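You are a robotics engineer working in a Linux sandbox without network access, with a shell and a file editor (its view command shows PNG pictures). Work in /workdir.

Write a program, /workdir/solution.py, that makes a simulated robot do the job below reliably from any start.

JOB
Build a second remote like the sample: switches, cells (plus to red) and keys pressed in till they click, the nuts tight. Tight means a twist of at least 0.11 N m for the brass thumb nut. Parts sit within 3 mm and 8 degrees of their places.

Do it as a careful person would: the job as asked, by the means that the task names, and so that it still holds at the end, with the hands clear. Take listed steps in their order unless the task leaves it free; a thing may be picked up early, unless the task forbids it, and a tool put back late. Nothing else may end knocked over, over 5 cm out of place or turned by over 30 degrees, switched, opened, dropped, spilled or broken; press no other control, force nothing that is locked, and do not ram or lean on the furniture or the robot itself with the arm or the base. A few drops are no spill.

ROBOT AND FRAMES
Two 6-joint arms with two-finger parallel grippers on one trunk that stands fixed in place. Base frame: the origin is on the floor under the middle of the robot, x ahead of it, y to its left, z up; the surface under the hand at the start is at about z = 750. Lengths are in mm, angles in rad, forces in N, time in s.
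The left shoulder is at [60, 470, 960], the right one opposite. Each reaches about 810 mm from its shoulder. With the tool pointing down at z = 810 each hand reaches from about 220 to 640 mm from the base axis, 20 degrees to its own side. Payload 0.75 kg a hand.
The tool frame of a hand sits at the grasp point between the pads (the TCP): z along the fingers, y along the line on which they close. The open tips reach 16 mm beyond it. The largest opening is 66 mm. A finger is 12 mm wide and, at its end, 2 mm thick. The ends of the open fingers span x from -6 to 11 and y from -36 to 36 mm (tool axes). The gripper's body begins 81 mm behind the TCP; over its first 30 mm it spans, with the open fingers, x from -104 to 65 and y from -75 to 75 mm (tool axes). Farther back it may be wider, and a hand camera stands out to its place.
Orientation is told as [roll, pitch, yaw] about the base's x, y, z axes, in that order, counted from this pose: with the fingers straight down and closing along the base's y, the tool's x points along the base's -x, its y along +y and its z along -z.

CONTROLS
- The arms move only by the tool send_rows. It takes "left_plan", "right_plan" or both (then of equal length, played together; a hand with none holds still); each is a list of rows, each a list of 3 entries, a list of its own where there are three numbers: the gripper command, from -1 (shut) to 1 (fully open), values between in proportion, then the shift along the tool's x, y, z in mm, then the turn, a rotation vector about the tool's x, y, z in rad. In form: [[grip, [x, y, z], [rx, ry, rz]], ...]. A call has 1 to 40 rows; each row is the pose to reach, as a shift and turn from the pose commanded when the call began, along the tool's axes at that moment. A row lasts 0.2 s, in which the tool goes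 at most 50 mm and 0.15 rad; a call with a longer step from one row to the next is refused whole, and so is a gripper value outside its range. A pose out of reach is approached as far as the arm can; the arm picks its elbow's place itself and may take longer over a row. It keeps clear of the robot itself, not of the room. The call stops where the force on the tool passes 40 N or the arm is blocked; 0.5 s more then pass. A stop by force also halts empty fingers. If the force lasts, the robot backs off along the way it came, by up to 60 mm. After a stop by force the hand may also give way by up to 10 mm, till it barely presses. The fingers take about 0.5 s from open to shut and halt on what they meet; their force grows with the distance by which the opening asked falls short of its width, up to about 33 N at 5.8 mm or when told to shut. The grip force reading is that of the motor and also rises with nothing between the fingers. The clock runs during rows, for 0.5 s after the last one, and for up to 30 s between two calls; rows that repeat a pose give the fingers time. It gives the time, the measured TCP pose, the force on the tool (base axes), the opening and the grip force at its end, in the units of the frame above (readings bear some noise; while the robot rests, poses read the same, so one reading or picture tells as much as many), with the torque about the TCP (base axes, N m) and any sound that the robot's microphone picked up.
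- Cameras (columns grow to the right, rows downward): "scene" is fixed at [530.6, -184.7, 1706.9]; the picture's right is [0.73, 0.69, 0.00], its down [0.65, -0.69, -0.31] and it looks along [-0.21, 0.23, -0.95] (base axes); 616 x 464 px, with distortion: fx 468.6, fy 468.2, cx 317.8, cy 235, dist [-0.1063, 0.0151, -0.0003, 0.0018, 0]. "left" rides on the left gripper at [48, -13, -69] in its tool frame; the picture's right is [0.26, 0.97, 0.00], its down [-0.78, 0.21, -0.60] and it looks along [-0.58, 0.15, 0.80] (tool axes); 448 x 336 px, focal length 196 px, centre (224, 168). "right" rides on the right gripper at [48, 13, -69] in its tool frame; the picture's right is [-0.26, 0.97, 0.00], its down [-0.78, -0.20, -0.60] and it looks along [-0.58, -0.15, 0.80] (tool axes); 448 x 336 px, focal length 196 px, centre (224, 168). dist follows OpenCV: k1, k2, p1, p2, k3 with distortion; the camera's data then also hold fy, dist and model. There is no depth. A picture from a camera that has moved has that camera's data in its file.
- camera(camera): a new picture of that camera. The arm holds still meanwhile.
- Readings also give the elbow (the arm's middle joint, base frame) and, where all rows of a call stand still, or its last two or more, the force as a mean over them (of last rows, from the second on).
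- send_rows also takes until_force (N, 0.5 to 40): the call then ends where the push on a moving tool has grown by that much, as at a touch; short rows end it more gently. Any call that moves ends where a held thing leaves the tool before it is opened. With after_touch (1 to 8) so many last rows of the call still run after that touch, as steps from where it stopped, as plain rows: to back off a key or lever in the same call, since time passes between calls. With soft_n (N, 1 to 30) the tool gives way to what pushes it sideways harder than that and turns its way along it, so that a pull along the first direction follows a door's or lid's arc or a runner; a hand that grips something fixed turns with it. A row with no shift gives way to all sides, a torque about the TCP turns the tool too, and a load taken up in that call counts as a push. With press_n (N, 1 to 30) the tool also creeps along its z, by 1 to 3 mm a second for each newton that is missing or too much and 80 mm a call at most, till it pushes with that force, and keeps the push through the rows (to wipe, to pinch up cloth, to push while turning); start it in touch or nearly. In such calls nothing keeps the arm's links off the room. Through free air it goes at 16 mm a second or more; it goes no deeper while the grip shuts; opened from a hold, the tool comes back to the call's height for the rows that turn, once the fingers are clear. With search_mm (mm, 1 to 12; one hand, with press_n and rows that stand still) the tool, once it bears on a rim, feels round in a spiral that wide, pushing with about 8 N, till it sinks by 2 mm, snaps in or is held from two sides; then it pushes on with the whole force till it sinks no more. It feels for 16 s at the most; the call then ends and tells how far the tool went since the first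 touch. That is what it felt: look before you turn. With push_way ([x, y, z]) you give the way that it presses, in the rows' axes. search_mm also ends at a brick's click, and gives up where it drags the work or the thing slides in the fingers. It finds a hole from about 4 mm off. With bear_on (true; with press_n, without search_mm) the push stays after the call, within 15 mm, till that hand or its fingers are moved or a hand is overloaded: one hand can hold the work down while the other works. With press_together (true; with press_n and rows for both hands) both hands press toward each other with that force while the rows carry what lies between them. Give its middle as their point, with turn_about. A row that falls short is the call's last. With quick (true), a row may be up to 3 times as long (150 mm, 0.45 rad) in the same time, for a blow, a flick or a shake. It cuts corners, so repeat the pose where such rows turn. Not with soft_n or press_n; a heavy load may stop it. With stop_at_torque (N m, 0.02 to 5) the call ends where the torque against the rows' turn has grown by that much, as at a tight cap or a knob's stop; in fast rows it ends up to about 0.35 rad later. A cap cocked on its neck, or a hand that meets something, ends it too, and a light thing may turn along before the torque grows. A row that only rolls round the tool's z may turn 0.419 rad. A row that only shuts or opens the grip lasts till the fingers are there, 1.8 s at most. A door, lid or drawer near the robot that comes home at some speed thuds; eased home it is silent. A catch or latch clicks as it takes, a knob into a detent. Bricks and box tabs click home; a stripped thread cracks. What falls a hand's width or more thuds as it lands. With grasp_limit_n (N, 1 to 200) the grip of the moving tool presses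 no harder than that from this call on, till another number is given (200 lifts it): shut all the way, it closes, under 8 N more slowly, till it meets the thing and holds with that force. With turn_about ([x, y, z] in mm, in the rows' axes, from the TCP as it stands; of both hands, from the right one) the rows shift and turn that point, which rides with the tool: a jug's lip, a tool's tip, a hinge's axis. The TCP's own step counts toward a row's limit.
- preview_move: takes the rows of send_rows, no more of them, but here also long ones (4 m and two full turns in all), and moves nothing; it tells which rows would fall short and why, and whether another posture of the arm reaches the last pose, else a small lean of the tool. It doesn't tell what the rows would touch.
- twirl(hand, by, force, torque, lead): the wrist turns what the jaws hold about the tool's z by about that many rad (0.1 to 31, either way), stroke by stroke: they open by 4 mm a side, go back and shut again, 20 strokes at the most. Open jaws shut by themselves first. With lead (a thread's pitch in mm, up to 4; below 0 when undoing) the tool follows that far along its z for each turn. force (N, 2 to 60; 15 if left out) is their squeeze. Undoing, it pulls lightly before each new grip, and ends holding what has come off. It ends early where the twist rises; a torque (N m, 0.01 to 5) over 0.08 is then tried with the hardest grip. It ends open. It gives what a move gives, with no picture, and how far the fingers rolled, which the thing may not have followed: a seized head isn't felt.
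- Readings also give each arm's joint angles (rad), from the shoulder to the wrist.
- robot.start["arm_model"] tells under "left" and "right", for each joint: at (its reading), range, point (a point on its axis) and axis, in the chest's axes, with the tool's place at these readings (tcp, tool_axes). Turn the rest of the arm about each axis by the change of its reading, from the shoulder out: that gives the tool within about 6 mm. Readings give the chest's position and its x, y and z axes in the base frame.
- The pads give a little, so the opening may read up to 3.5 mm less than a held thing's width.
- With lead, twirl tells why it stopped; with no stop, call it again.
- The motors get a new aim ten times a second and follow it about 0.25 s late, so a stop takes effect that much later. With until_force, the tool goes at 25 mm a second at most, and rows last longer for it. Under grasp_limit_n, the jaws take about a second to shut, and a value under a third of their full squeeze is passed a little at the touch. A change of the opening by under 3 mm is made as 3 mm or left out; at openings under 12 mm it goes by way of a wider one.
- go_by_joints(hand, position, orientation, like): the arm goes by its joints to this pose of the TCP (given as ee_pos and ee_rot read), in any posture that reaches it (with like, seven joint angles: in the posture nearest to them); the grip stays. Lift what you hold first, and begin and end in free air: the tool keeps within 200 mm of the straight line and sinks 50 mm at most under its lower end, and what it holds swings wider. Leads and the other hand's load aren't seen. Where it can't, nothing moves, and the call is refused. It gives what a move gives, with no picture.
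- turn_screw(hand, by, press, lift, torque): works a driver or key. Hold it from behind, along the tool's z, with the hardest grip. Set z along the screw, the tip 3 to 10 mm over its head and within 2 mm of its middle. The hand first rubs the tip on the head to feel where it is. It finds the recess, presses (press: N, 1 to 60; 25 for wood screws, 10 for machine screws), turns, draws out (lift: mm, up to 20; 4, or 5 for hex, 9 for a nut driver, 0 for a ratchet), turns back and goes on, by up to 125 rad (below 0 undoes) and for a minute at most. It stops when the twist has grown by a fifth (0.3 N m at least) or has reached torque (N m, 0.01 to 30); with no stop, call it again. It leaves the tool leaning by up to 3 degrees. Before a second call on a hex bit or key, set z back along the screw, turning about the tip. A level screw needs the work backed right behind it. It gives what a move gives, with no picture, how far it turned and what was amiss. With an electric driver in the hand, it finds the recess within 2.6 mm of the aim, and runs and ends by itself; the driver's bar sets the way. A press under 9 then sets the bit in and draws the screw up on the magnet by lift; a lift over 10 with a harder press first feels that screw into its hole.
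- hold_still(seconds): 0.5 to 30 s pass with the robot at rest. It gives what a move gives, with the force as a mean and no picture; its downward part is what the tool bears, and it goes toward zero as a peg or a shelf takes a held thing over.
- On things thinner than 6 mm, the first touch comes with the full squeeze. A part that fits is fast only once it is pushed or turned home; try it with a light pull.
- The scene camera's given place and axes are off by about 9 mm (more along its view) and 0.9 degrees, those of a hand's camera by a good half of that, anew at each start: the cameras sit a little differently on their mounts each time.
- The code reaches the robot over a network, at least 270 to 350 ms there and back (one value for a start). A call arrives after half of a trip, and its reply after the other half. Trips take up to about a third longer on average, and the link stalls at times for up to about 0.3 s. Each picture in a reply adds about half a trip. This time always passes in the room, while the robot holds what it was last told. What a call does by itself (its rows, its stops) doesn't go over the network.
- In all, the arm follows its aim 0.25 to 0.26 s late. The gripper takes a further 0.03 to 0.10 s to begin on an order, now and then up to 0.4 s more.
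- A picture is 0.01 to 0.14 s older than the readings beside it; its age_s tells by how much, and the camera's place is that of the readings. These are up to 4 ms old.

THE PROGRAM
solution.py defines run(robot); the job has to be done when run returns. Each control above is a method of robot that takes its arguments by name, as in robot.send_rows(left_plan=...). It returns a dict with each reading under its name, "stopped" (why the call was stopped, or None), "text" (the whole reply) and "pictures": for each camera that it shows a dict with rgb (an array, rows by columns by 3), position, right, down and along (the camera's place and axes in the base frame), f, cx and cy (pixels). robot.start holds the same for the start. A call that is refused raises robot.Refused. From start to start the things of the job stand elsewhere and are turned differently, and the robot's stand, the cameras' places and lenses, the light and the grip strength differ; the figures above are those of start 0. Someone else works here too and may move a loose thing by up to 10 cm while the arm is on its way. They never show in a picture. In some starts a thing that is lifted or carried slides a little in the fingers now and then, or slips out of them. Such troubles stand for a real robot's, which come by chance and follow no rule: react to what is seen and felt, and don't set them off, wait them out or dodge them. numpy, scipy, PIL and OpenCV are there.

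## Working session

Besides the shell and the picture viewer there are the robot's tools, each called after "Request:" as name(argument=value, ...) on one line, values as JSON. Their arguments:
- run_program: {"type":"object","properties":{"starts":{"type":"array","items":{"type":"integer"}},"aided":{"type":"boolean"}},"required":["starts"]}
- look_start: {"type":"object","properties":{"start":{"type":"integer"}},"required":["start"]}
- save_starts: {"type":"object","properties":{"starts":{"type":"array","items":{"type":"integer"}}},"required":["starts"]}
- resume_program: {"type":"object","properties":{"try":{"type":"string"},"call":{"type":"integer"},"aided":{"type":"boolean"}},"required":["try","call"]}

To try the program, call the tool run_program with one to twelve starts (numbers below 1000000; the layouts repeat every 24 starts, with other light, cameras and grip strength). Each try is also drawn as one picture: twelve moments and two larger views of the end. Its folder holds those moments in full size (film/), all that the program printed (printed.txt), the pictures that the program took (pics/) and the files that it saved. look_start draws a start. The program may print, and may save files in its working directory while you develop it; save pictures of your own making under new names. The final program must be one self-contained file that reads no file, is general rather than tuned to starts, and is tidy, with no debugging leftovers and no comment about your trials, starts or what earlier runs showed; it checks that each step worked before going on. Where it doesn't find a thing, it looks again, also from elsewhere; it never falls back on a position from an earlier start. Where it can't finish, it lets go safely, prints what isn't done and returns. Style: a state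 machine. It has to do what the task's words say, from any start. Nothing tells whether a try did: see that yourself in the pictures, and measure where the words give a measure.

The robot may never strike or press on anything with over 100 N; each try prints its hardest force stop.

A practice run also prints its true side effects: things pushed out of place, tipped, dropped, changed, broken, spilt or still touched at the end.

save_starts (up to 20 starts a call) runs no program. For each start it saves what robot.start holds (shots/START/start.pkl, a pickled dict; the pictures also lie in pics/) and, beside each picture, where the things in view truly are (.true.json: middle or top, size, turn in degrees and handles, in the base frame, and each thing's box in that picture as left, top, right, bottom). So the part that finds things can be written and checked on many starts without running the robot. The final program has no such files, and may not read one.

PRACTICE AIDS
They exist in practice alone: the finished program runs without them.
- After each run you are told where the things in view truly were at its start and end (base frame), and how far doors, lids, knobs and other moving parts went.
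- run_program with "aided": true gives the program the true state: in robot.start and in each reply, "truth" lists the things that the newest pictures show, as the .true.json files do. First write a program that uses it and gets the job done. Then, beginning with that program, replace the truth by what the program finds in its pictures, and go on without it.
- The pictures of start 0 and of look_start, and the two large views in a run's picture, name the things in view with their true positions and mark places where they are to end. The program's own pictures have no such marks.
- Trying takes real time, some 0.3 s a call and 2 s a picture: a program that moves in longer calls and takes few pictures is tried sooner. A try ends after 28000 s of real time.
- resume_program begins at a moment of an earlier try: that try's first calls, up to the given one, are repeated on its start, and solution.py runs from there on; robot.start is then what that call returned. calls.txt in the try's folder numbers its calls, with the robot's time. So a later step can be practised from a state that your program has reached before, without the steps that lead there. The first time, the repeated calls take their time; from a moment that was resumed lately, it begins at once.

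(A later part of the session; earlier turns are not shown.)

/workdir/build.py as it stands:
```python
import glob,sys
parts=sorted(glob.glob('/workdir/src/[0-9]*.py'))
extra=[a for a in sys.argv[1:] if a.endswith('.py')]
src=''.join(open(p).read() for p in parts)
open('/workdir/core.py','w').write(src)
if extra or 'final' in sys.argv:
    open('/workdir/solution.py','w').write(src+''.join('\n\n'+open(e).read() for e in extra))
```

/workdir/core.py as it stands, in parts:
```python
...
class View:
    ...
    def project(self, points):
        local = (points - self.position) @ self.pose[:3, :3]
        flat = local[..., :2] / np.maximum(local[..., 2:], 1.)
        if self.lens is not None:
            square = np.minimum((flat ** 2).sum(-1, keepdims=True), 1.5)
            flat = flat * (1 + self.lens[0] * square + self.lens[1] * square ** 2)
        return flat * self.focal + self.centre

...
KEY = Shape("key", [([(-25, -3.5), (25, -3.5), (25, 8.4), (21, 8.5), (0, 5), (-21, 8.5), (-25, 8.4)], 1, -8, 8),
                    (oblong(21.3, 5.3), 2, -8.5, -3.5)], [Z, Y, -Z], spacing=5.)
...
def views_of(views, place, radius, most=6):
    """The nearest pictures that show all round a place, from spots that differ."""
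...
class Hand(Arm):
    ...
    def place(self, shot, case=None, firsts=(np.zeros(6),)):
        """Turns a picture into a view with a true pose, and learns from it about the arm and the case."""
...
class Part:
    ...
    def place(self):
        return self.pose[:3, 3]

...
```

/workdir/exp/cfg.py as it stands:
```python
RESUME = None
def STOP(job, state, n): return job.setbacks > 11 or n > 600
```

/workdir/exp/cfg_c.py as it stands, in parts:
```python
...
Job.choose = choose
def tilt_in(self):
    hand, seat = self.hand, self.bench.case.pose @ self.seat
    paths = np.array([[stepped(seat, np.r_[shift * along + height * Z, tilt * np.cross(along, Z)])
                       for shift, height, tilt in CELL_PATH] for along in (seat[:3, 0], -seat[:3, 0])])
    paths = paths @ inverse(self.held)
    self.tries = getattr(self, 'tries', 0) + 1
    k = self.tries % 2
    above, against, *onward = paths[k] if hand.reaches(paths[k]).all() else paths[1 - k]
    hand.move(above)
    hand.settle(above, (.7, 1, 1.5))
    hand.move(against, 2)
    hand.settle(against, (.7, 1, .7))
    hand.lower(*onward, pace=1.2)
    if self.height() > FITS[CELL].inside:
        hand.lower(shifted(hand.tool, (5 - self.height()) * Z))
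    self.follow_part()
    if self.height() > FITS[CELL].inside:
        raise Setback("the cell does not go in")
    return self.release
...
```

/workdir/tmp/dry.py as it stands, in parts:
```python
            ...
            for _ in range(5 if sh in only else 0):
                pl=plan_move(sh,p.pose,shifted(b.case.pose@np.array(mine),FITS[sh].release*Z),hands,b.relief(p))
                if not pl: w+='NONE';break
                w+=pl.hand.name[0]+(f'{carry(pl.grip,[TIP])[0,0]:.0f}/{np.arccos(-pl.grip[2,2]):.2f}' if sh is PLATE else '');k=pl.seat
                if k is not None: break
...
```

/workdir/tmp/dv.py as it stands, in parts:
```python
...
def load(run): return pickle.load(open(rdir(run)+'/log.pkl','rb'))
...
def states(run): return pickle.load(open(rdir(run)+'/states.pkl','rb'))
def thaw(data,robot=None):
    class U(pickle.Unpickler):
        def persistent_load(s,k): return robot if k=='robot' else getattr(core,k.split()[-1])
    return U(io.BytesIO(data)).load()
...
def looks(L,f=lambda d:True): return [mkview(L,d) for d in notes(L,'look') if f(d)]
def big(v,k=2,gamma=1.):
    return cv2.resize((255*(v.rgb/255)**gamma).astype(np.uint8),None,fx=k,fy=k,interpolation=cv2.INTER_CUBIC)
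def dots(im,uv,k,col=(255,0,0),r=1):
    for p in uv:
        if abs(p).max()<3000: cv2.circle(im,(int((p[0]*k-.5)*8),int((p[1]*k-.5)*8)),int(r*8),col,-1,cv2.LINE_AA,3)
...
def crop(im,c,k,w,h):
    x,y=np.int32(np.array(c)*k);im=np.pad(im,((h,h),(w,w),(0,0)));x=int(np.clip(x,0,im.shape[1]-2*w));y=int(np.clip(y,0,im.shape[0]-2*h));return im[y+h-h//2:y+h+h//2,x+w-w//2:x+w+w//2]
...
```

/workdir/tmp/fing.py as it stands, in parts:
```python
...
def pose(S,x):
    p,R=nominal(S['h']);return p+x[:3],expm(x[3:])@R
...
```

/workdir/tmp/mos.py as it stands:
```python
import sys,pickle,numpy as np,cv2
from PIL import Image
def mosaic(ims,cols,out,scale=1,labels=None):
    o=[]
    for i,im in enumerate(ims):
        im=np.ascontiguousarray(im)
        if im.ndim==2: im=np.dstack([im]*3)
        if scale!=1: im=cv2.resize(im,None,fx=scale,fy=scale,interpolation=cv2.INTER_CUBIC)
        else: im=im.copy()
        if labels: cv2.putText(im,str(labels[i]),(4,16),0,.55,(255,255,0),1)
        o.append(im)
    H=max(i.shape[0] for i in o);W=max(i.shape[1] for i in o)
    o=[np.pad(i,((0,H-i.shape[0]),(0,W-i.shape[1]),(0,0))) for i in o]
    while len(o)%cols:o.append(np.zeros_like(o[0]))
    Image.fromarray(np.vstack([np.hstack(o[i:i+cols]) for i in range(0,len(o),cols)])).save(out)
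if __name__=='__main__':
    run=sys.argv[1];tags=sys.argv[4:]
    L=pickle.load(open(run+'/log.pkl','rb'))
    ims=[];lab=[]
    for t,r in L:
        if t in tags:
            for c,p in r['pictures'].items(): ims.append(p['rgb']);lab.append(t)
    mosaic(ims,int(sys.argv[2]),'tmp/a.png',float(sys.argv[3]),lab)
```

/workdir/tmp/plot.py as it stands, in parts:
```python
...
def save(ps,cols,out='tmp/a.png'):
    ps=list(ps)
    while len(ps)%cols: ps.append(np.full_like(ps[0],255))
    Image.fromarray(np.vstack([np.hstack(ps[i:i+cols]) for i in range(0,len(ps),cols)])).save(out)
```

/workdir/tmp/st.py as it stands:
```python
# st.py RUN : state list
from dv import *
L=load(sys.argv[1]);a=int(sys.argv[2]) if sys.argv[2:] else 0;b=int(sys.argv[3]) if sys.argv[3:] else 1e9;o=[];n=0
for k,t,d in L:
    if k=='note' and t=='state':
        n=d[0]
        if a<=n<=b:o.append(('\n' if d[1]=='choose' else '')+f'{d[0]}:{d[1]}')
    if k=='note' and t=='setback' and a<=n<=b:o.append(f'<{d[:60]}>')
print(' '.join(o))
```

```bash
cd /workdir/tmp; sed -i 's/shifted(b.case.pose@np.array(mine),FITS\[sh\].release\*Z)/shifted(np.array([tilted(b.case.pose@m,FITS[sh].tilt) for m in mine]),FITS[sh].release*Z)/' dry.py; sed -i "s/if sh is PLATE else '');k=pl.seat/if sh is PLATE else '');k=pl.seat\n                if sh is CELL and k is not None:\n                    seat=tilted(pl.goal,-FITS[sh].tilt);seat=shifted(seat,-FITS[sh].release*Z);T=np.array([shifted(tilted(seat,t),a*seat[:3,0]+h*Z)@pl.grip for a,h,t in CELL_PATH]);w+='(%.2f %.2f)'%(pl.hand.strain(T).max(),np.arccos(-T[2,2,2]))/" dry.py; time python3 dry.py cell
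```

```text
0 C:rl(0.01 0.03) C:rl(0.02 0.03)
1 C:rl(0.01 0.03) C:rl(0.01 0.03)
2 C:r(0.42 0.12) C:rl(0.01 0.03)
3 C:rl(0.04 0.14) C:rl(0.05 0.14)
4 C:rl(0.01 0.03) C:rl(0.01 0.03)
5 C:rl(0.01 0.03) C:rl(0.01 0.03)
6 C:rl(0.01 0.03) C:rl(0.01 0.03)
7 C:rl(0.05 0.14) C:rl(0.05 0.14)
8 C:rl(0.01 0.03) C:rl(0.02 0.03)
9 C:rl(0.01 0.03) C:rl(0.01 0.03)
10 C:rl(0.01 0.23) C:rl(0.37 0.14)
11 C:rl(0.01 0.03) C:rl(0.01 0.03)
12 C:rl(0.01 0.06) C:rl(0.05 0.06)
13 C:rl(0.01 0.03) C:rl(0.02 0.03)
14 C:rl(0.02 0.03) C:rl(0.02 0.03)
15 C:rl(0.01 0.03) C:rl(0.01 0.03)
16 C:rl(0.05 0.14) C:rl(0.05 0.14)
17 C:r(0.42 0.12) C:rl(0.01 0.03)
18 C:rl(0.01 0.03) C:rl(0.02 0.03)
19 C:r(0.42 0.12) C:rl(0.01 0.03)
20 C:rl(0.02 0.03) C:rl(0.02 0.03)
21 C:rl(0.01 0.03) C:rl(0.02 0.03)
22 C:rl(0.01 0.03) C:rl(0.01 0.03)
23 C:rl(0.02 0.06) C:rl(0.02 0.06)
real	0m44.474s
user	0m43.854s
sys	0m0.756s
```

```bash
cd /workdir; python3 - <<'E'
s=open('exp/cfg_c.py').read();open('exp/cfg_c.py','w').write(s[:s.index('def tilt_in')])
E
python3 build.py exp/drive.py exp/cfg.py; python3 -c "import ast;ast.parse(open('solution.py').read())"
```

```text
(no output)
```

Request:
run_program(starts=[121,130,140,139,134,135,141,142])

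```text
start 121: the program ran to its end; ended at 2439 s after 1272 calls; force stops 0; side effects: none; picture: runs/025_start121/film.png
truly, at the start (base frame, mm): clear key plate middle [384.0, -120.0, 770.0], turned -90.0 degrees; key switch middle [211.0, -32.0, 761.0], turned -180.0 degrees; key switch middle [224.0, 231.0, 764.0], turned -172.0 degrees; key switch middle [224.0, 341.0, 764.0], turned 146.0 degrees; key switch middle [296.0, -43.0, 764.0], turned 30.0 degrees; key switch middle [282.0, 266.0, 764.0], turned 139.0 degrees; key switch middle [401.0, 234.0, 764.0], turned -95.0 degrees; key switch middle [248.0, 97.0, 764.0], turned -148.0 degrees; key switch middle [245.0, 182.0, 764.0], turned -143.0 degrees; orange cell middle [389.0, -265.0, 766.0], turned -90.0 degrees; orange cell middle [341.0, -265.0, 766.0], turned -90.0 degrees; brass thumb nut middle [221.0, -293.0, 766.0], turned 106.0 degrees; brass thumb nut middle [289.0, -232.0, 766.0], turned -167.0 degrees; blue rocker key middle [256.0, -112.0, 768.0], turned -145.0 degrees; red rocker key middle [229.0, 48.0, 768.0], turned -48.0 degrees; green rocker key middle [439.0, -285.0, 759.0], turned -176.0 degrees
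truly, at the end (base frame, mm): clear key plate middle [350.0, 102.0, 790.0], turned -90.0 degrees; key switch middle [367.0, 51.0, 778.0], turned 90.0 degrees; key switch middle [333.0, 51.0, 778.0], turned -90.0 degrees; key switch middle [367.0, 85.0, 778.0], turned 89.0 degrees; key switch middle [333.0, 85.0, 778.0], turned 90.0 degrees; key switch middle [333.0, 119.0, 778.0], turned 90.0 degrees; key switch middle [333.0, 153.0, 778.0], turned 90.0 degrees; orange cell middle [295.0, 136.0, 776.0], turned -89.0 degrees; orange cell middle [295.0, 68.0, 776.0], turned -89.0 degrees; brass thumb nut middle [350.0, 179.0, 800.0], turned 112.0 degrees; brass thumb nut middle [349.0, 25.0, 800.0], turned -135.0 degrees; blue rocker key middle [350.0, 153.0, 797.0], turned 90.0 degrees; red rocker key middle [350.0, 119.0, 797.0], turned -90.0 degrees; green rocker key middle [350.0, 85.0, 797.0], turned 90.0 degrees; black rocker key middle [350.0, 51.0, 797.0], turned -90.0 degrees; sample remote middle [335.0, 422.0, 783.0], turned -90.0 degrees
The remote is built.

start 130: the program ran to its end; ended at 3843 s after 1837 calls; force stops 0; side effects: none; picture: runs/025_start130/film.png
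truly, at the start (base frame, mm): clear key plate middle [534.0, -120.0, 770.0], turned -90.0 degrees; key switch middle [370.0, 380.0, 764.0], turned -160.0 degrees; key switch middle [492.0, 301.0, 764.0], turned -97.0 degrees; key switch middle [577.0, 132.0, 764.0], turned 21.0 degrees; key switch middle [409.0, 200.0, 764.0], turned -178.0 degrees; key switch middle [374.0, 98.0, 764.0], turned 179.0 degrees; key switch middle [351.0, 348.0, 755.0], turned -176.0 degrees; key switch middle [370.0, 256.0, 764.0], turned -176.0 degrees; key switch middle [433.0, 261.0, 764.0], turned -17.0 degrees; orange cell middle [539.0, -265.0, 766.0], turned -90.0 degrees; orange cell middle [491.0, -265.0, 766.0], turned -90.0 degrees; brass thumb nut middle [376.0, -247.0, 766.0], turned -96.0 degrees; brass thumb nut middle [524.0, -334.0, 757.0], turned -102.0 degrees; blue rocker key middle [420.0, -311.0, 768.0], turned -147.0 degrees; red rocker key middle [436.0, -36.0, 768.0], turned -90.0 degrees; green rocker key middle [374.0, 1.0, 768.0], turned -36.0 degrees
truly, at the end (base frame, mm): clear key plate middle [447.0, 129.0, 790.0], turned -89.0 degrees; key switch middle [464.0, 79.0, 778.0], turned 91.0 degrees; key switch middle [430.0, 78.0, 778.0], turned 91.0 degrees; key switch middle [429.0, 180.0, 778.0], turned -89.0 degrees; key switch middle [430.0, 112.0, 778.0], turned -89.0 degrees; key switch middle [429.0, 146.0, 778.0], turned -89.0 degrees; key switch middle [463.0, 181.0, 778.0], turned -90.0 degrees; key switch middle [464.0, 113.0, 778.0], turned 90.0 degrees; key switch middle [463.0, 147.0, 778.0], turned 91.0 degrees; orange cell middle [392.0, 95.0, 776.0], turned -89.0 degrees; orange cell middle [391.0, 163.0, 776.0], turned -88.0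 degrees; brass thumb nut middle [447.0, 52.0, 800.0], turned 145.0 degrees; brass thumb nut middle [446.0, 206.0, 800.0], turned 166.0 degrees; blue rocker key middle [446.0, 180.0, 797.0], turned -89.0 degrees; red rocker key middle [446.0, 146.0, 797.0], turned 91.0 degrees; green rocker key middle [447.0, 112.0, 797.0], turned 91.0 degrees
[610] take: the fingers do not get down round the part
[626] survey: the case and the sample are not both in sight
[882] choose: no key is in sight
[965] choose: no key is in sight
[1037] choose: no key is in sight
[1129] choose: no key is in sight
The remote is built.

start 140: the program ran to its end; ended at 3214 s after 1213 calls; force stops 0; side effects: none; picture: runs/025_start140/film.png
truly, at the start (base frame, mm): clear key plate middle [384.0, 30.0, 770.0], turned -90.0 degrees; key switch middle [449.0, 163.0, 755.0], turned 100.0 degrees; key switch middle [413.0, 283.0, 764.0], turned -161.0 degrees; key switch middle [350.0, 418.0, 764.0], turned 19.0 degrees; key switch middle [213.0, 521.0, 761.0], turned -180.0 degrees; key switch middle [444.0, 237.0, 759.0], turned -7.0 degrees; key switch middle [442.0, 327.0, 760.0], turned 0.0 degrees; key switch middle [255.0, 253.0, 764.0], turned 150.0 degrees; key switch middle [446.0, 439.0, 755.0], turned -169.0 degrees; orange cell middle [389.0, -115.0, 766.0], turned -90.0 degrees; orange cell middle [341.0, -115.0, 766.0], turned -90.0 degrees; brass thumb nut middle [226.0, -148.0, 766.0], turned 84.0 degrees; brass thumb nut middle [301.0, -181.0, 760.0], turned -178.0 degrees; blue rocker key middle [451.0, -104.0, 758.0], turned -62.0 degrees; red rocker key middle [270.0, 18.0, 768.0], turned 93.0 degrees; green rocker key middle [318.0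, -39.0, 768.0], turned 44.0 degrees
truly, at the end (base frame, mm): clear key plate middle [384.0, 30.0, 770.0], turned -90.0 degrees; key switch middle [340.0, 263.0, 778.0], turned -93.0 degrees; key switch middle [341.0, 296.0, 778.0], turned -92.0 degrees; key switch middle [306.0, 264.0, 778.0], turned -92.0 degrees; key switch middle [342.0, 330.0, 778.0], turned 88.0 degrees; key switch middle [444.0, 237.0, 759.0], turned -7.0 degrees; key switch middle [307.0, 298.0, 778.0], turned -92.0 degrees; key switch middle [308.0, 332.0, 778.0], turned -92.0 degrees; key switch middle [339.0, 229.0, 778.0], turned -92.0 degrees; orange cell middle [389.0, -115.0, 766.0], turned -90.0 degrees; orange cell middle [341.0, -115.0, 766.0], turned -90.0 degrees; brass thumb nut middle [226.0, -148.0, 766.0], turned 84.0 degrees; brass thumb nut middle [301.0, -181.0, 760.0], turned -178.0 degrees; blue rocker key middle [451.0, -104.0, 758.0], turned -62.0 degrees; red rocker key middle [270.0, 18.0, 768.0], turned 93.0 degrees; green rocker key middle [318.0, -39.0, 768.0], turned 44.0 degrees
[507] take: the switch is no longer under the fingers
[532] inspect: the black switch is not where it was
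[604] inspect: the black switch is not where it was
[628] inspect: the black switch is not where it was
[650] inspect: the black switch is not where it was
[677] inspect: the black switch is not where it was
[763] choose: no switch is in sight
[915] choose: no switch is in sight
[1085] take: the switch is no longer under the fingers
[1155] take: the switch is no longer under the fingers
[1184] take: the switch is no longer under the fingers
[1213] take: the switch is no longer under the fingers

start 139: the program ran to its end; ended at 2047 s after 907 calls; force stops 0; side effects: none; picture: runs/025_start139/film.png
truly, at the start (base frame, mm): clear key plate middle [434.0, -170.0, 770.0], turned -90.0 degrees; key switch middle [288.0, -61.0, 764.0], turned -169.0 degrees; key switch middle [487.0, 277.0, 761.0], turned 0.0 degrees; key switch middle [294.0, 95.0, 764.0], turned -141.0 degrees; key switch middle [450.0, 168.0, 764.0], turned 51.0 degrees; key switch middle [278.0, 191.0, 764.0], turned 52.0 degrees; key switch middle [346.0, 176.0, 764.0], turned 9.0 degrees; key switch middle [287.0, 7.0, 764.0], turned -105.0 degrees; key switch middle [272.0, 330.0, 764.0], turned 175.0 degrees; orange cell middle [439.0, -315.0, 766.0], turned -90.0 degrees; orange cell middle [391.0, -315.0, 766.0], turned -90.0 degrees; brass thumb nut middle [262.0, -375.0, 760.0], turned -46.0 degrees; brass thumb nut middle [375.0, -382.0, 757.0], turned 178.0 degrees; blue rocker key middle [373.0, -196.0, 768.0], turned 1.0 degrees; red rocker key middle [275.0, -285.0, 768.0], turned -36.0 degrees; green rocker key middle [271.0, -175.0, 768.0], turned 16.0 degrees
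truly, at the end (base frame, mm): clear key plate middle [434.0, -170.0, 770.0], turned -90.0 degrees; key switch middle [274.0, -90.0, 764.0], turned 149.0 degrees; key switch middle [380.0, 68.0, 778.0], turned -90.0 degrees; key switch middle [380.0, 102.0, 778.0], turned -90.0 degrees; key switch middle [414.0, 35.0, 778.0], turned 90.0 degrees; key switch middle [414.0, 69.0, 778.0], turned 90.0 degrees; key switch middle [414.0, 103.0, 778.0], turned -89.0 degrees; key switch middle [380.0, 34.0, 778.0], turned -90.0 degrees; orange cell middle [439.0, -315.0, 766.0], turned -90.0 degrees; orange cell middle [391.0, -315.0, 766.0], turned -90.0 degrees; brass thumb nut middle [262.0, -375.0, 760.0], turned -46.0 degrees; brass thumb nut middle [375.0, -382.0, 757.0], turned 178.0 degrees; blue rocker key middle [373.0, -196.0, 768.0], turned 1.0 degrees; red rocker key middle [275.0, -285.0, 768.0], turned -36.0 degrees; green rocker key middle [271.0, -175.0, 768.0], turned 16.0 degrees; black rocker key middle [342.0, -250.0, 768.0], turned 93.0 degrees
[193] take: the switch is no longer under the fingers
[212] survey: the case and the sample are not both in sight
[279] survey: the case and the sample are not both in sight
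[414] take: the switch is no longer under the fingers
[463] poke: the case is not where it was
[542] poke: the switch does not click in
[700] inspect: the black switch is not where it was
[718] survey: the case and the sample are not both in sight
[780] survey: the case and the sample are not both in sight
[855] inspect: the black switch is not where it was
[882] inspect: the black switch is not where it was
[907] inspect: the black switch is not where it was

start 134: the program ran to its end; ended at 3103 s after 1356 calls; force stops 0; side effects: rm black on the floor; picture: runs/025_start134/film.png
truly, at the start (base frame, mm): clear key plate middle [434.0, 30.0, 770.0], turned -90.0 degrees; key switch middle [482.0, 383.0, 763.0], turned 0.0 degrees; key switch middle [271.0, 499.0, 764.0], turned -166.0 degrees; key switch middle [260.0, 269.0, 759.0], turned -177.0 degrees; key switch middle [284.0, 357.0, 764.0], turned 165.0 degrees; key switch middle [492.0, 298.0, 760.0], turned 0.0 degrees; key switch middle [344.0, 392.0, 764.0], turned -11.0 degrees; key switch middle [380.0, 458.0, 764.0], turned -105.0 degrees; key switch middle [272.0, 449.0, 764.0], turned 132.0 degrees; orange cell middle [439.0, -115.0, 766.0], turned -90.0 degrees; orange cell middle [391.0, -115.0, 766.0], turned -90.0 degrees; brass thumb nut middle [444.0, -183.0, 757.0], turned -129.0 degrees; brass thumb nut middle [276.0, -109.0, 766.0], turned 59.0 degrees; blue rocker key middle [328.0, -39.0, 768.0], turned -73.0 degrees; red rocker key middle [293.0, 118.0, 768.0], turned -134.0 degrees; green rocker key middle [338.0, -126.0, 768.0], turned -8.0 degrees
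truly, at the end (base frame, mm): clear key plate middle [352.0, 195.0, 790.0], turned -94.0 degrees; key switch middle [369.0, 178.0, 778.0], turned -94.0 degrees; key switch middle [332.0, 146.0, 778.0], turned -94.0 degrees; key switch middle [373.0, 246.0, 778.0], turned 86.0 degrees; key switch middle [337.0, 214.0, 778.0], turned -94.0 degrees; key switch middle [371.0, 212.0, 778.0], turned 86.0 degrees; key switch middle [335.0, 180.0, 778.0], turned 86.0 degrees; key switch middle [366.0, 144.0, 778.0], turned -94.0 degrees; orange cell middle [300.0, 234.0, 776.0], turned -93.0 degrees; orange cell middle [295.0, 166.0, 776.0], turned -93.0 degrees; brass thumb nut middle [444.0, -183.0, 757.0], turned -129.0 degrees; brass thumb nut middle [276.0, -109.0, 766.0], turned 59.0 degrees; blue rocker key middle [356.0, 246.0, 797.0], turned 86.0 degrees; red rocker key middle [354.0, 212.0, 797.0], turned -94.0 degrees; green rocker key middle [351.0, 178.0, 797.0], turned -94.0 degrees; remote case middle [337.0, 197.0, 781.0], turned -94.0 degrees
[647] bring: the left arm was stopped in row 6 (left hand): the held thing left the tool; the commanded pose is now the measured one
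[777] choose: no key is in sight
[841] choose: no key is in sight
[910] choose: no key is in sight
[991] take: the fingers missed the part
[1036] inspect: the black key is not where it was
[1060] choose: no key is in sight
[1131] choose: no key is in sight
[1211] choose: no key is in sight
[1301] take: the key is no longer under the fingers
[1329] take: the key is no longer under the fingers
[1356] take: the key is no longer under the fingers

start 135: the program ran to its end; ended at 2944 s after 1260 calls; force stops 0; side effects: none; picture: runs/025_start135/film.png
truly, at the start (base frame, mm): clear key plate middle [434.0, -120.0, 770.0], turned -90.0 degrees; key switch middle [260.0, 135.0, 758.0], turned -179.0 degrees; key switch middle [279.0, 15.0, 764.0], turned 96.0 degrees; key switch middle [343.0, 247.0, 764.0], turned -168.0 degrees; key switch middle [465.0, 70.0, 764.0], turned -89.0 degrees; key switch middle [377.0, -77.0, 764.0], turned 176.0 degrees; key switch middle [285.0, 337.0, 764.0], turned 13.0 degrees; key switch middle [475.0, 334.0, 764.0], turned 4.0 degrees; key switch middle [286.0, 381.0, 764.0], turned -159.0 degrees; orange cell middle [439.0, -265.0, 766.0], turned -90.0 degrees; orange cell middle [391.0, -265.0, 766.0], turned -90.0 degrees; brass thumb nut middle [289.0, -331.0, 757.0], turned -6.0 degrees; brass thumb nut middle [290.0, -236.0, 766.0], turned 45.0 degrees; blue rocker key middle [295.0, -128.0, 768.0], turned -84.0 degrees; red rocker key middle [506.0, 179.0, 758.0], turned -26.0 degrees; green rocker key middle [313.0, -288.0, 768.0], turned -79.0 degrees
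truly, at the end (base frame, mm): clear key plate middle [373.0, 149.0, 790.0], turned -90.0 degrees; key switch middle [355.0, 132.0, 778.0], turned -90.0 degrees; key switch middle [356.0, 200.0, 778.0], turned -90.0 degrees; key switch middle [389.0, 166.0, 778.0], turned -90.0 degrees; key switch middle [390.0, 200.0, 778.0], turned -91.0 degrees; key switch middle [355.0, 98.0, 778.0], turned 90.0 degrees; key switch middle [355.0, 166.0, 778.0], turned -90.0 degrees; key switch middle [389.0, 132.0, 778.0], turned -90.0 degrees; key switch middle [389.0, 98.0, 778.0], turned -90.0 degrees; orange cell middle [317.0, 183.0, 776.0], turned -89.0 degrees; orange cell middle [317.0, 115.0, 776.0], turned -89.0 degrees; brass thumb nut middle [290.0, -236.0, 766.0], turned 45.0 degrees; blue rocker key middle [373.0, 200.0, 797.0], turned 90.0 degrees; red rocker key middle [373.0, 166.0, 797.0], turned 89.0 degrees; green rocker key middle [373.0, 132.0, 797.0], turned 90.0 degrees; black rocker key middle [500.0, -141.0, 758.0], turned -86.0 degrees
[246] take: the switch is no longer under the fingers
[271] inspect: the black switch is not where it was
[498] inspect: the black switch is not where it was
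[522] inspect: the black switch is not where it was
[547] inspect: the black switch is not where it was
[595] put_down: the left arm was stopped in row 28 (left hand): the held thing left the tool; the commanded pose is now the measured one
[921] poke: the key does not click in
[1017] make_room: no hand can take and fit the black key
[1036] choose: no key is in sight
[1109] choose: no key is in sight
[1182] choose: no key is in sight
[1260] choose: no key is in sight

start 141: the program ran to its end; ended at 2736 s after 1346 calls; force stops 0; side effects: none; picture: runs/025_start141/film.png
truly, at the start (base frame, mm): clear key plate middle [434.0, -70.0, 770.0], turned -90.0 degrees; key switch middle [265.0, 383.0, 763.0], turned 180.0 degrees; key switch middle [328.0, 284.0, 764.0], turned -148.0 degrees; key switch middle [379.0, 317.0, 764.0], turned -5.0 degrees; key switch middle [279.0, 134.0, 764.0], turned 87.0 degrees; key switch middle [433.0, 303.0, 764.0], turned 81.0 degrees; key switch middle [413.0, 341.0, 764.0], turned 21.0 degrees; key switch middle [464.0, 51.0, 764.0], turned 26.0 degrees; key switch middle [262.0, 235.0, 761.0], turned 180.0 degrees; orange cell middle [439.0, -215.0, 766.0], turned -90.0 degrees; orange cell middle [391.0, -215.0, 766.0], turned -90.0 degrees; brass thumb nut middle [499.0, -21.0, 760.0], turned -82.0 degrees; brass thumb nut middle [312.0, -249.0, 766.0], turned -36.0 degrees; blue rocker key middle [486.0, 136.0, 765.0], turned 55.0 degrees; red rocker key middle [314.0, 12.0, 768.0], turned -3.0 degrees; green rocker key middle [290.0, -111.0, 768.0], turned -93.0 degrees
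truly, at the end (base frame, mm): clear key plate middle [399.0, 148.0, 790.0], turned -90.0 degrees; key switch middle [382.0, 132.0, 778.0], turned -91.0 degrees; key switch middle [382.0, 166.0, 778.0], turned -90.0 degrees; key switch middle [415.0, 98.0, 778.0], turned -90.0 degrees; key switch middle [416.0, 132.0, 778.0], turned -90.0 degrees; key switch middle [381.0, 98.0, 778.0], turned -90.0 degrees; key switch middle [416.0, 166.0, 778.0], turned -90.0 degrees; key switch middle [416.0, 200.0, 778.0], turned -90.0 degrees; orange cell middle [344.0, 183.0, 776.0], turned -89.0 degrees; orange cell middle [343.0, 115.0, 776.0], turned -89.0 degrees; brass thumb nut middle [399.0, 226.0, 800.0], turned -150.0 degrees; brass thumb nut middle [398.0, 72.0, 800.0], turned 127.0 degrees; blue rocker key middle [399.0, 199.0, 797.0], turned 90.0 degrees; red rocker key middle [399.0, 165.0, 797.0], turned 90.0 degrees; green rocker key middle [399.0, 131.0, 797.0], turned 90.0 degrees; black rocker key middle [399.0, 97.0, 797.0], turned -90.0 degrees
[499] take: the cell is no longer under the fingers
The remote is built.

start 142: the program ran to its end; ended at 3953 s after 1879 calls; force stops 0; side effects: none; picture: runs/025_start142/film.png
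truly, at the start (base frame, mm): clear key plate middle [484.0, -170.0, 770.0], turned -90.0 degrees; key switch middle [350.0, 145.0, 764.0], turned -121.0 degrees; key switch middle [333.0, -23.0, 764.0], turned 82.0 degrees; key switch middle [327.0, 100.0, 764.0], turned 134.0 degrees; key switch middle [555.0, 206.0, 755.0], turned 176.0 degrees; key switch middle [454.0, 219.0, 764.0], turned 87.0 degrees; key switch middle [331.0, 52.0, 764.0], turned -172.0 degrees; key switch middle [303.0, 250.0, 759.0], turned 177.0 degrees; key switch middle [522.0, 277.0, 764.0], turned -22.0 degrees; orange cell middle [489.0, -315.0, 766.0], turned -90.0 degrees; orange cell middle [441.0, -315.0, 766.0], turned -90.0 degrees; brass thumb nut middle [526.0, -389.0, 760.0], turned 10.0 degrees; brass thumb nut middle [483.0, -382.0, 757.0], turned 47.0 degrees; blue rocker key middle [322.0, -248.0, 768.0], turned 37.0 degrees; red rocker key middle [372.0, -280.0, 768.0], turned -171.0 degrees; green rocker key middle [391.0, -215.0, 768.0], turned 152.0 degrees
truly, at the end (base frame, mm): clear key plate middle [449.0, 52.0, 790.0], turned -90.0 degrees; key switch middle [432.0, 35.0, 778.0], turned -91.0 degrees; key switch middle [467.0, 68.0, 778.0], turned 90.0 degrees; key switch middle [433.0, 69.0, 778.0], turned -90.0 degrees; key switch middle [432.0, 1.0, 778.0], turned -90.0 degrees; key switch middle [466.0, 34.0, 778.0], turned 90.0 degrees; key switch middle [433.0, 103.0, 778.0], turned -90.0 degrees; key switch middle [467.0, 102.0, 778.0], turned -90.0 degrees; key switch middle [466.0, 0.0, 778.0], turned 90.0 degrees; orange cell middle [395.0, 86.0, 776.0], turned -89.0 degrees; orange cell middle [394.0, 18.0, 776.0], turned -89.0 degrees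; brass thumb nut middle [450.0, 129.0, 800.0], turned 29.0 degrees; brass thumb nut middle [449.0, -25.0, 800.0], turned 33.0 degrees; blue rocker key middle [449.0, 103.0, 797.0], turned 90.0 degrees; red rocker key middle [449.0, 69.0, 797.0], turned -90.0 degrees; green rocker key middle [449.0, 35.0, 797.0], turned 90.0 degrees
[734] choose: no key is in sight
[815] choose: no key is in sight
[901] take: the key is no longer under the fingers
[936] choose: no key is in sight
[1033] choose: no key is in sight
[1139] take: the fingers missed the part
[1166] inspect: the black key is not where it was
[1221] take: the fingers missed the part
The remote is built.
```

```bash
cd /workdir; python3 tmp/st.py 025_start130 590 1300 | cut -c1-420; echo; python3 tmp/st.py 025_start142 700 1300 | cut -c1-420; cat tmp/h26.py; cat tmp/h33.py
```

```text
592:take <take: the fingers do not get down round the part> 610:recover 612:survey <survey: the case and the sample are not both in sight> 626:recover 626:survey 
692:choose 692:inspect 696:take 705:bring 707:aim 709:tilt_in 715:release 718:confirm 718:poke 728:record 
728:choose 728:make_room 
740:choose 740:make_room 
750:choose 751:inspect 755:take 765:bring 767:aim 773:insert 775:release 778:confirm 778:check_plate 782:record 
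782:choose 783:inspect 787:take 797:bring 799:aim 803:insert 805:press 806:release 809:confirm 809:record 
809:choose 809:inspect 813:take 823:bring 826:aim 830:insert 832:press 833:release 836:confirm 836:record 
836:choose 837:inspect 841:take 848:put_down 855:inspect 859:take 868:bring 870:aim 876:insert 878:press 879:release 882:confirm 882:record 
882:choose <choose: no key is in sight> 882:recover 884:survey 
948:choose 948:inspect 
956:choose 957:inspect 
965:choose <choose: no key is in sight> 965:recover 967:survey 
1029:choose 1029:inspect 
1037:choose <choose: no key is in sight> 1037:recover 1039:survey 
1101:choose 1102:inspect 
1111:choose 1112:inspect 
1120:choose 1120:inspect 
1129:choose <choose: no key is in sight> 1129:recover 1131:survey 
1193:choose 1193:inspect 
1201:choose 1201:inspect 
1210:choose 1211:inspect 1219:take 1230:put_down 1237:inspect 1241:take 1248:put_down 1255:inspect 1259:take 1266:bring 1268:aim 1270:insert 1272:press 1273:release 1276:confirm 1276:record 
1276:choose 1277:inspect 1281:take 1288:bring 1291:aim 1296:insert 1298:release

700:inspect 704:take 712:bring 714:aim 718:insert 720:press 722:release 725:confirm 725:record 
725:choose 726:inspect 
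734:choose <choose: no key is in sight> 734:recover 736:survey 
796:choose 797:inspect 
805:choose 806:inspect 
815:choose <choose: no key is in sight> 815:recover 817:survey 
881:choose 881:inspect 
889:choose 890:inspect 898:take <take: the key is no longer under the fingers> 901:recover 903:survey 
920:choose 920:inspect 
928:choose 928:inspect 
936:choose <choose: no key is in sight> 936:recover 938:survey 
1008:choose 1008:inspect 
1016:choose 1016:inspect 
1024:choose 1025:inspect 
1033:choose <choose: no key is in sight> 1033:recover 1035:survey 
1105:choose 1105:inspect 
1113:choose 1114:inspect 
1123:choose 1123:inspect 1131:take <take: the fingers missed the part> 1139:recover 1141:survey 
1158:choose 1158:inspect <inspect: the black key is not where it was> 1166:recover 1168:survey 
1183:choose 1183:inspect 
1191:choose 1191:inspect 
1199:choose 1199:inspect 1207:take <take: the fingers missed the part> 1221:recover 1223:survey 
1240:choose 1240:inspect 
1248:choose 1248:inspect 
1256:choose 1256:make_room 
1267:choose 1267:make_room 
1277:choose 1277:inspect 1286:take 1293:put_down 1300:inspect
from dv import *
# h26.py RUN n : redo take_stock of the survey that starts at call n (or the first after n)
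run=sys.argv[1];L=load(run);S=states(run)
i=next(i for i,s in enumerate(S) if s[1]=='survey' and s[0]>=int(sys.argv[2]));j=thaw(S[i][2]);V=looks(L,lambda d:S[i][0]<d['n']<=S[i+1][0] and d['tag']=='survey');print(S[i][0],len(V))
b=j.bench;b.haunts=getattr(b,"haunts",[]);m0=Bench.match
def m(s,shape,colour,views,place,span):
    r=m0(s,shape,colour,views,place,span)
    if shape.name in sys.argv[3:]: print(colour,shape.name,place.round(),len(views),'->',r[0].place.round(),r[0].pose[2,:3].round(1),round(r[1],2))
    return r
Bench.match=m;t=time.time()
b.take_stock(V,[(s,c) for s,c,_ in j.todo] if j.todo else KINDS,None);print(time.time()-t,Counter((p.shape.name,p.colour) for p in b.parts if p.seat is None))
M=Mosaic(V,terrain);im=np.uint8(np.clip(M.colours*220,0,255)*M.seen[...,None]);g=np.repeat(np.uint8(M.mask('pale green')*255)[...,None],3,2)
from PIL import Image
Image.fromarray(cv2.resize(np.vstack([im,g]),None,fx=2,fy=2)).save('/workdir/tmp/a.png')
import resource;print(resource.getrusage(0).ru_maxrss/1e3)
from dv import *
run=sys.argv[1];L=load(run);S=states(run)
i=next(i for i,s in enumerate(S) if s[1]=='choose' and s[0]>=int(sys.argv[2]));j=thaw(S[i][2]);b=j.bench
print('case',b.case.pose[:3,3],np.degrees(np.arctan2(b.case.pose[1,0],b.case.pose[0,0])))
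for p in b.parts:
    if p.seat is None: print(p.shape.name,p.colour,p.place,p.pose[2,:3])
print('todo',[(s.name,seat[:2,3]) for s,c,seat in j.todo][:3])
```

```bash
cd /workdir/tmp; cat > h43.py <<'E'
from dv import *
import os
# black keys: candidates at each choose, and where one was taken
for run in sorted(os.path.basename(d) for p in sys.argv[1:] for d in glob.glob(f'/workdir/runs/{p}*')):
    S=states(run);print('==',run,'layout',int(run.split('start')[1])%24);seen=set()
    for n,name,data in S:
        if name not in('choose','take','put_down','bring'): continue
        j=thaw(data)
        if name=='choose':
            o=[(tuple(int(x) for x in p.place.round()),tuple(float(x) for x in p.pose[2,:3].round(1)),round(float(getattr(p,'doubt',0)),2)) for p in j.bench.parts if p.seat is None and p.shape is KEY and p.colour=='black']
            o=[x for x in o if x[0] not in seen];seen|={x[0] for x in o}
            if o: print('  ',n,o)
        elif j.part.shape is KEY and j.part.colour=='black': print('  ',n,name,j.part.place.round(),j.part.pose[2,:3].round(1))
E
python3 h43.py 025 023
```

```text
== 023_start102 layout 6
   81 [((-29, -326, 8), (-0.0, 0.0, 1.0), 0.0)]
   792 take [ -29. -326.    8.] [ 0. -0.  1.]
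   805 bring [ -29. -326.    8.] [-0. -0.  1.]
== 023_start105 layout 9
   809 [((-90, -390, 9), (0.0, -0.0, 1.0), 0.0)]
   819 take [ -90. -389.    8.] [ 0. -0.  1.]
   827 bring [ -90. -389.    8.] [ 0. -0.  1.]
== 023_start106 layout 10
   933 [((69, 20, 8), (0.0, 0.0, -1.0), 0.0)]
== 023_start108 layout 12
   87 [((-50, -345, 8), (-0.0, 0.0, 1.0), 0.0)]
   760 take [ -50. -345.    8.] [-0.  0.  1.]
   769 bring [ -50. -345.    8.] [-0.  0.  1.]
== 023_start112 layout 16
   82 [((-20, -284, 8), (-0.0, -0.0, 1.0), 0.0)]
   931 take [ -20. -284.    8.] [-0.  0.  1.]
   938 put_down [ -20. -284.    8.] [0. 0. 1.]
   953 take [ -28. -168.    8.] [-0.  0.  1.]
   962 bring [ -28. -168.    8.] [ 0. -0.  1.]
== 023_start113 layout 17
   87 [((-92, -383, 11), (0.0, -0.0, -1.0), 0.0)]
   901 take [ -92. -382.    8.] [ 0. -0.  1.]
   908 bring [ -92. -382.    8.] [-0. -0.  1.]
== 023_start116 layout 20
   87 [((-88, -63, 8), (-0.0, 0.0, 1.0), 0.0)]
== 023_start99 layout 3
   79 [((-87, -28, 8), (-0.0, 0.0, 1.0), 0.0)]
   621 take [-86. -26.   8.] [ 0. -0.  1.]
   629 bring [-87. -26.   8.] [ 0. -0.  1.]
== 025_start121 layout 1
   84 [((-78, -271, 8), (-0.0, -0.0, 1.0), 0.19)]
   714 take [ -74. -271.    8.] [-0.  0.  1.]
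   720 bring [ -75. -271.    8.] [-0.  0.  1.]
== 025_start130 layout 10
   948 [((53, -253, 9), (0.0, 0.0, -1.0), 0.26), ((128, -38, -1), (0.0, -1.0, 0.0), 0.26)]
   1029 [((66, -253, 8), (0.0, -0.0, -1.0), 0.22)]
   1101 [((61, -253, 9), (0.0, -0.0, -1.0), 0.19), ((119, -41, -1), (0.0, 0.0, -1.0), 0.29), ((133, -36, 1), (0.1, -0.1, -1.0), 0.36)]
   1193 [((203, -249, 0), (0.0, 0.0, -1.0), 0.22), ((63, -185, 8), (0.0, -0.0, -1.0), 0.23), ((119, -41, 0), (-0.0, -0.0, -1.0), 0.31)]
   1201 [((208, -248, 0), (0.0, -0.0, -1.0), 0.0)]
   1219 take [128. -38.  -1.] [0. 1. 0.]
   1230 put_down [128. -38.  -1.] [-0.  1.  0.]
   1241 take [69. -2.  8.] [-0.  1. -0.]
   1248 put_down [69. -2.  8.] [ 0.  1. -0.]
   1259 take [-82. 169.   9.] [-0. -0.  1.]
   1266 bring [-82. 169.   9.] [-0.  0.  1.]
== 025_start134 layout 14
   82 [((-100, -46, 9), (-0.0, 0.0, 1.0), 0.16)]
   666 [((203, -268, 0), (-0.0, -0.0, -1.0), 0.25)]
   902 [((51, -253, 9), (0.0, 0.0, -1.0), 0.26)]
   976 [((-21, 55, 28), (0.0, -0.0, -1.0), 0.28), ((-20, 11, 33), (-0.1, 1.0, -0.1), 0.3)]
   984 take [-13.  53.  22.] [-0.   0.1  1. ]
   1008 [((-13, 53, 22), (-0.0, 0.1, 1.0), 0.0)]
   1016 [((-31, 60, 9), (-0.0, -0.0, 1.0), 0.0)]
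   1052 [((-60, -53, 33), (-0.2, 0.9, -0.4), 0.33)]
   1122 [((69, -186, 8), (0.0, -0.0, -1.0), 0.29)]
   1194 [((57, -253, 8), (-0.0, -0.0, -1.0), 0.2), ((69, -184, 9), (0.0, -0.0, -1.0), 0.33)]
   1271 [((51, -183, 8), (0.0, -0.0, -1.0), 0.2), ((62, -254, 9), (0.0, -0.0, -1.0), 0.23), ((-58, -37, 27), (-0.0, 1.0, 0.1), 0.32)]
   1299 take [-59. -24.  28.] [ 0.   0.8 -0.6]
   1318 [((-59, -24, 28), (0.0, 0.8, -0.6), 0.0)]
   1326 take [-55. -23.  22.] [-0.1  0.   1. ]
   1346 [((-55, -23, 22), (-0.1, 0.0, 1.0), 0.0)]
   1354 take [-57. -21.  26.] [-0.   0.6 -0.8]
== 025_start135 layout 15
   261 [((-34, 48, 9), (0.0, 0.0, -1.0), 0.0)]
   514 [((-55, 69, 8), (0.0, 0.0, -1.0), 0.0)]
   1101 [((51, -253, 8), (-0.0, 0.0, -1.0), 0.26)]
   1173 [((55, -253, 9), (-0.0, -0.0, -1.0), 0.19)]
   1242 [((51, -253, 9), (0.0, -0.0, -1.0), 0.27), ((67, -185, 8), (0.0, 0.0, -1.0), 0.28)]
== 025_start139 layout 19
   85 [((67, -300, 9), (-0.0, 0.0, 1.0), 0.0)]
== 025_start140 layout 20
   84 [((-88, -63, 8), (-0.0, -0.0, 1.0), 0.0)]
   620 [((-100, -60, 8), (-0.0, 0.0, 1.0), 0.02)]
   695 [((-101, -60, 8), (-0.0, -0.0, 1.0), 0.09)]
   985 [((-99, -60, 8), (0.0, 0.0, 1.0), 0.1)]
   1102 [((-55, 71, 9), (0.0, 0.0, -1.0), 0.0)]
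== 025_start141 layout 21
   85 [((-88, -73, 8), (-0.0, 0.0, 1.0), 0.01)]
   515 [((-91, -77, 8), (-0.0, 1.0, 0.0), 0.0)]
   692 take [-90. -77.   8.] [0. 1. 0.]
   701 put_down [-90. -77.   8.] [ 0.  1. -0.]
   712 take [   8. -132.    8.] [ 0. -0.  1.]
   720 bring [   8. -131.    8.] [-0.  0.  1.]
== 025_start142 layout 22
   84 [((-108, 51, 8), (0.0, 0.0, -1.0), 0.22)]
   796 [((65, -185, 9), (0.0, 0.0, -1.0), 0.22), ((-26, 57, 8), (-0.0, 1.0, 0.0), 0.26)]
   881 [((63, -253, 9), (-0.0, -0.0, -1.0), 0.24), ((120, 30, -1), (0.0, -0.0, 1.0), 0.29)]
   898 take [124.  26.  -5.] [ 0.   1.  -0.3]
   920 [((-118, 12, 8), (0.4, -0.9, -0.0), 0.26), ((184, 4, 0), (-0.0, -0.0, -1.0), 0.33)]
   1008 [((68, -185, 8), (0.0, -0.0, -1.0), 0.22), ((52, -252, 8), (-0.0, -0.0, -1.0), 0.24), ((186, -3, -1), (0.0, 0.0, -1.0), 0.27)]
   1105 [((64, -252, 8), (-0.0, -0.0, -1.0), 0.25), ((119, 39, 4), (0.1, -0.6, -0.8), 0.35), ((200, 261, 0), (-0.0, -0.0, -1.0), 0.4), ((209, 4, -1), (0.0, 0.0, -1.0), 0.41)]
   1123 [((126, 28, -8), (-0.2, 0.9, -0.3), 0.0)]
   1131 take [208. 247.  -1.] [0. 1. 0.]
   1158 [((204, 246, -1), (0.0, 1.0, 0.0), 0.0)]
   1183 [((226, 302, -1), (0.0, 0.0, -1.0), 0.19), ((223, 248, -1), (0.0, 0.0, -1.0), 0.23), ((131, 26, -1), (-0.0, 1.0, -0.0), 0.31), ((199, 271, -1), (0.0, -0.0, -1.0), 0.34), ((118, 34, -1), (-0.0, 1.0, 0.0), 0.39)]
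   1207 take [117.  18.   2.] [-0.  -0.9 -0.4]
   1240 [((117, 18, 2), (-0.0, -0.9, -0.4), 0.0)]
   1248 [((126, 32, 2), (-0.0, -0.1, -1.0), 0.0)]
   1286 take [136.  29.  -1.] [0. 1. 0.]
   1293 put_down [136.  29.  -1.] [0. 1. 0.]
   1304 take [ -60. -130.    8.] [-0.  1.  0.]
   1311 put_down [ -60. -130.    8.] [-0.  1.  0.]
   1326 take [-63. -69.   8.] [-0.  0.  1.]
   1335 bring [-62. -69.   8.] [-0.  0.  1.]
```

```bash
cd /workdir/tmp; cat > h44.py <<'E'
from dv import *
# h44.py RUN:a:b:(x,y,z)[:n] ... one row of crops each
rows=[];cache={}
for s in sys.argv[1:]:
    run,a,b,p=s.split(':')[:4];p=np.array(eval(p),float)
    if (run,a,b) not in cache: cache={(run,a,b):looks(load(run),lambda d:int(a)<d['n']<=int(b))}
    ims=[]
    for v in views_of(cache[run,a,b],p,15)[:5]:
        im=big(v,2.5,.6);c=v.project(p[None])[0];dots(im,[c],2.5,(255,0,255),2);ims.append(crop(im,c,2.5,300,240))
    while len(ims)<5: ims.append(np.zeros((240,300,3),np.uint8))
    rows.append(np.hstack(ims))
from PIL import Image
Image.fromarray(np.vstack(rows)).save('/workdir/tmp/a.png')
E
python3 h44.py "025_start130:21:90:(128,-38,-1)" "025_start130:1210:1219:(128,-38,-1)" "025_start142:21:84:(136,29,-1)" "025_start142:889:901:(136,29,-1)" "025_start142:1123:1131:(208,247,-1)" "025_start130:884:948:(53,-253,9)"
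```

```text
(no output)
```

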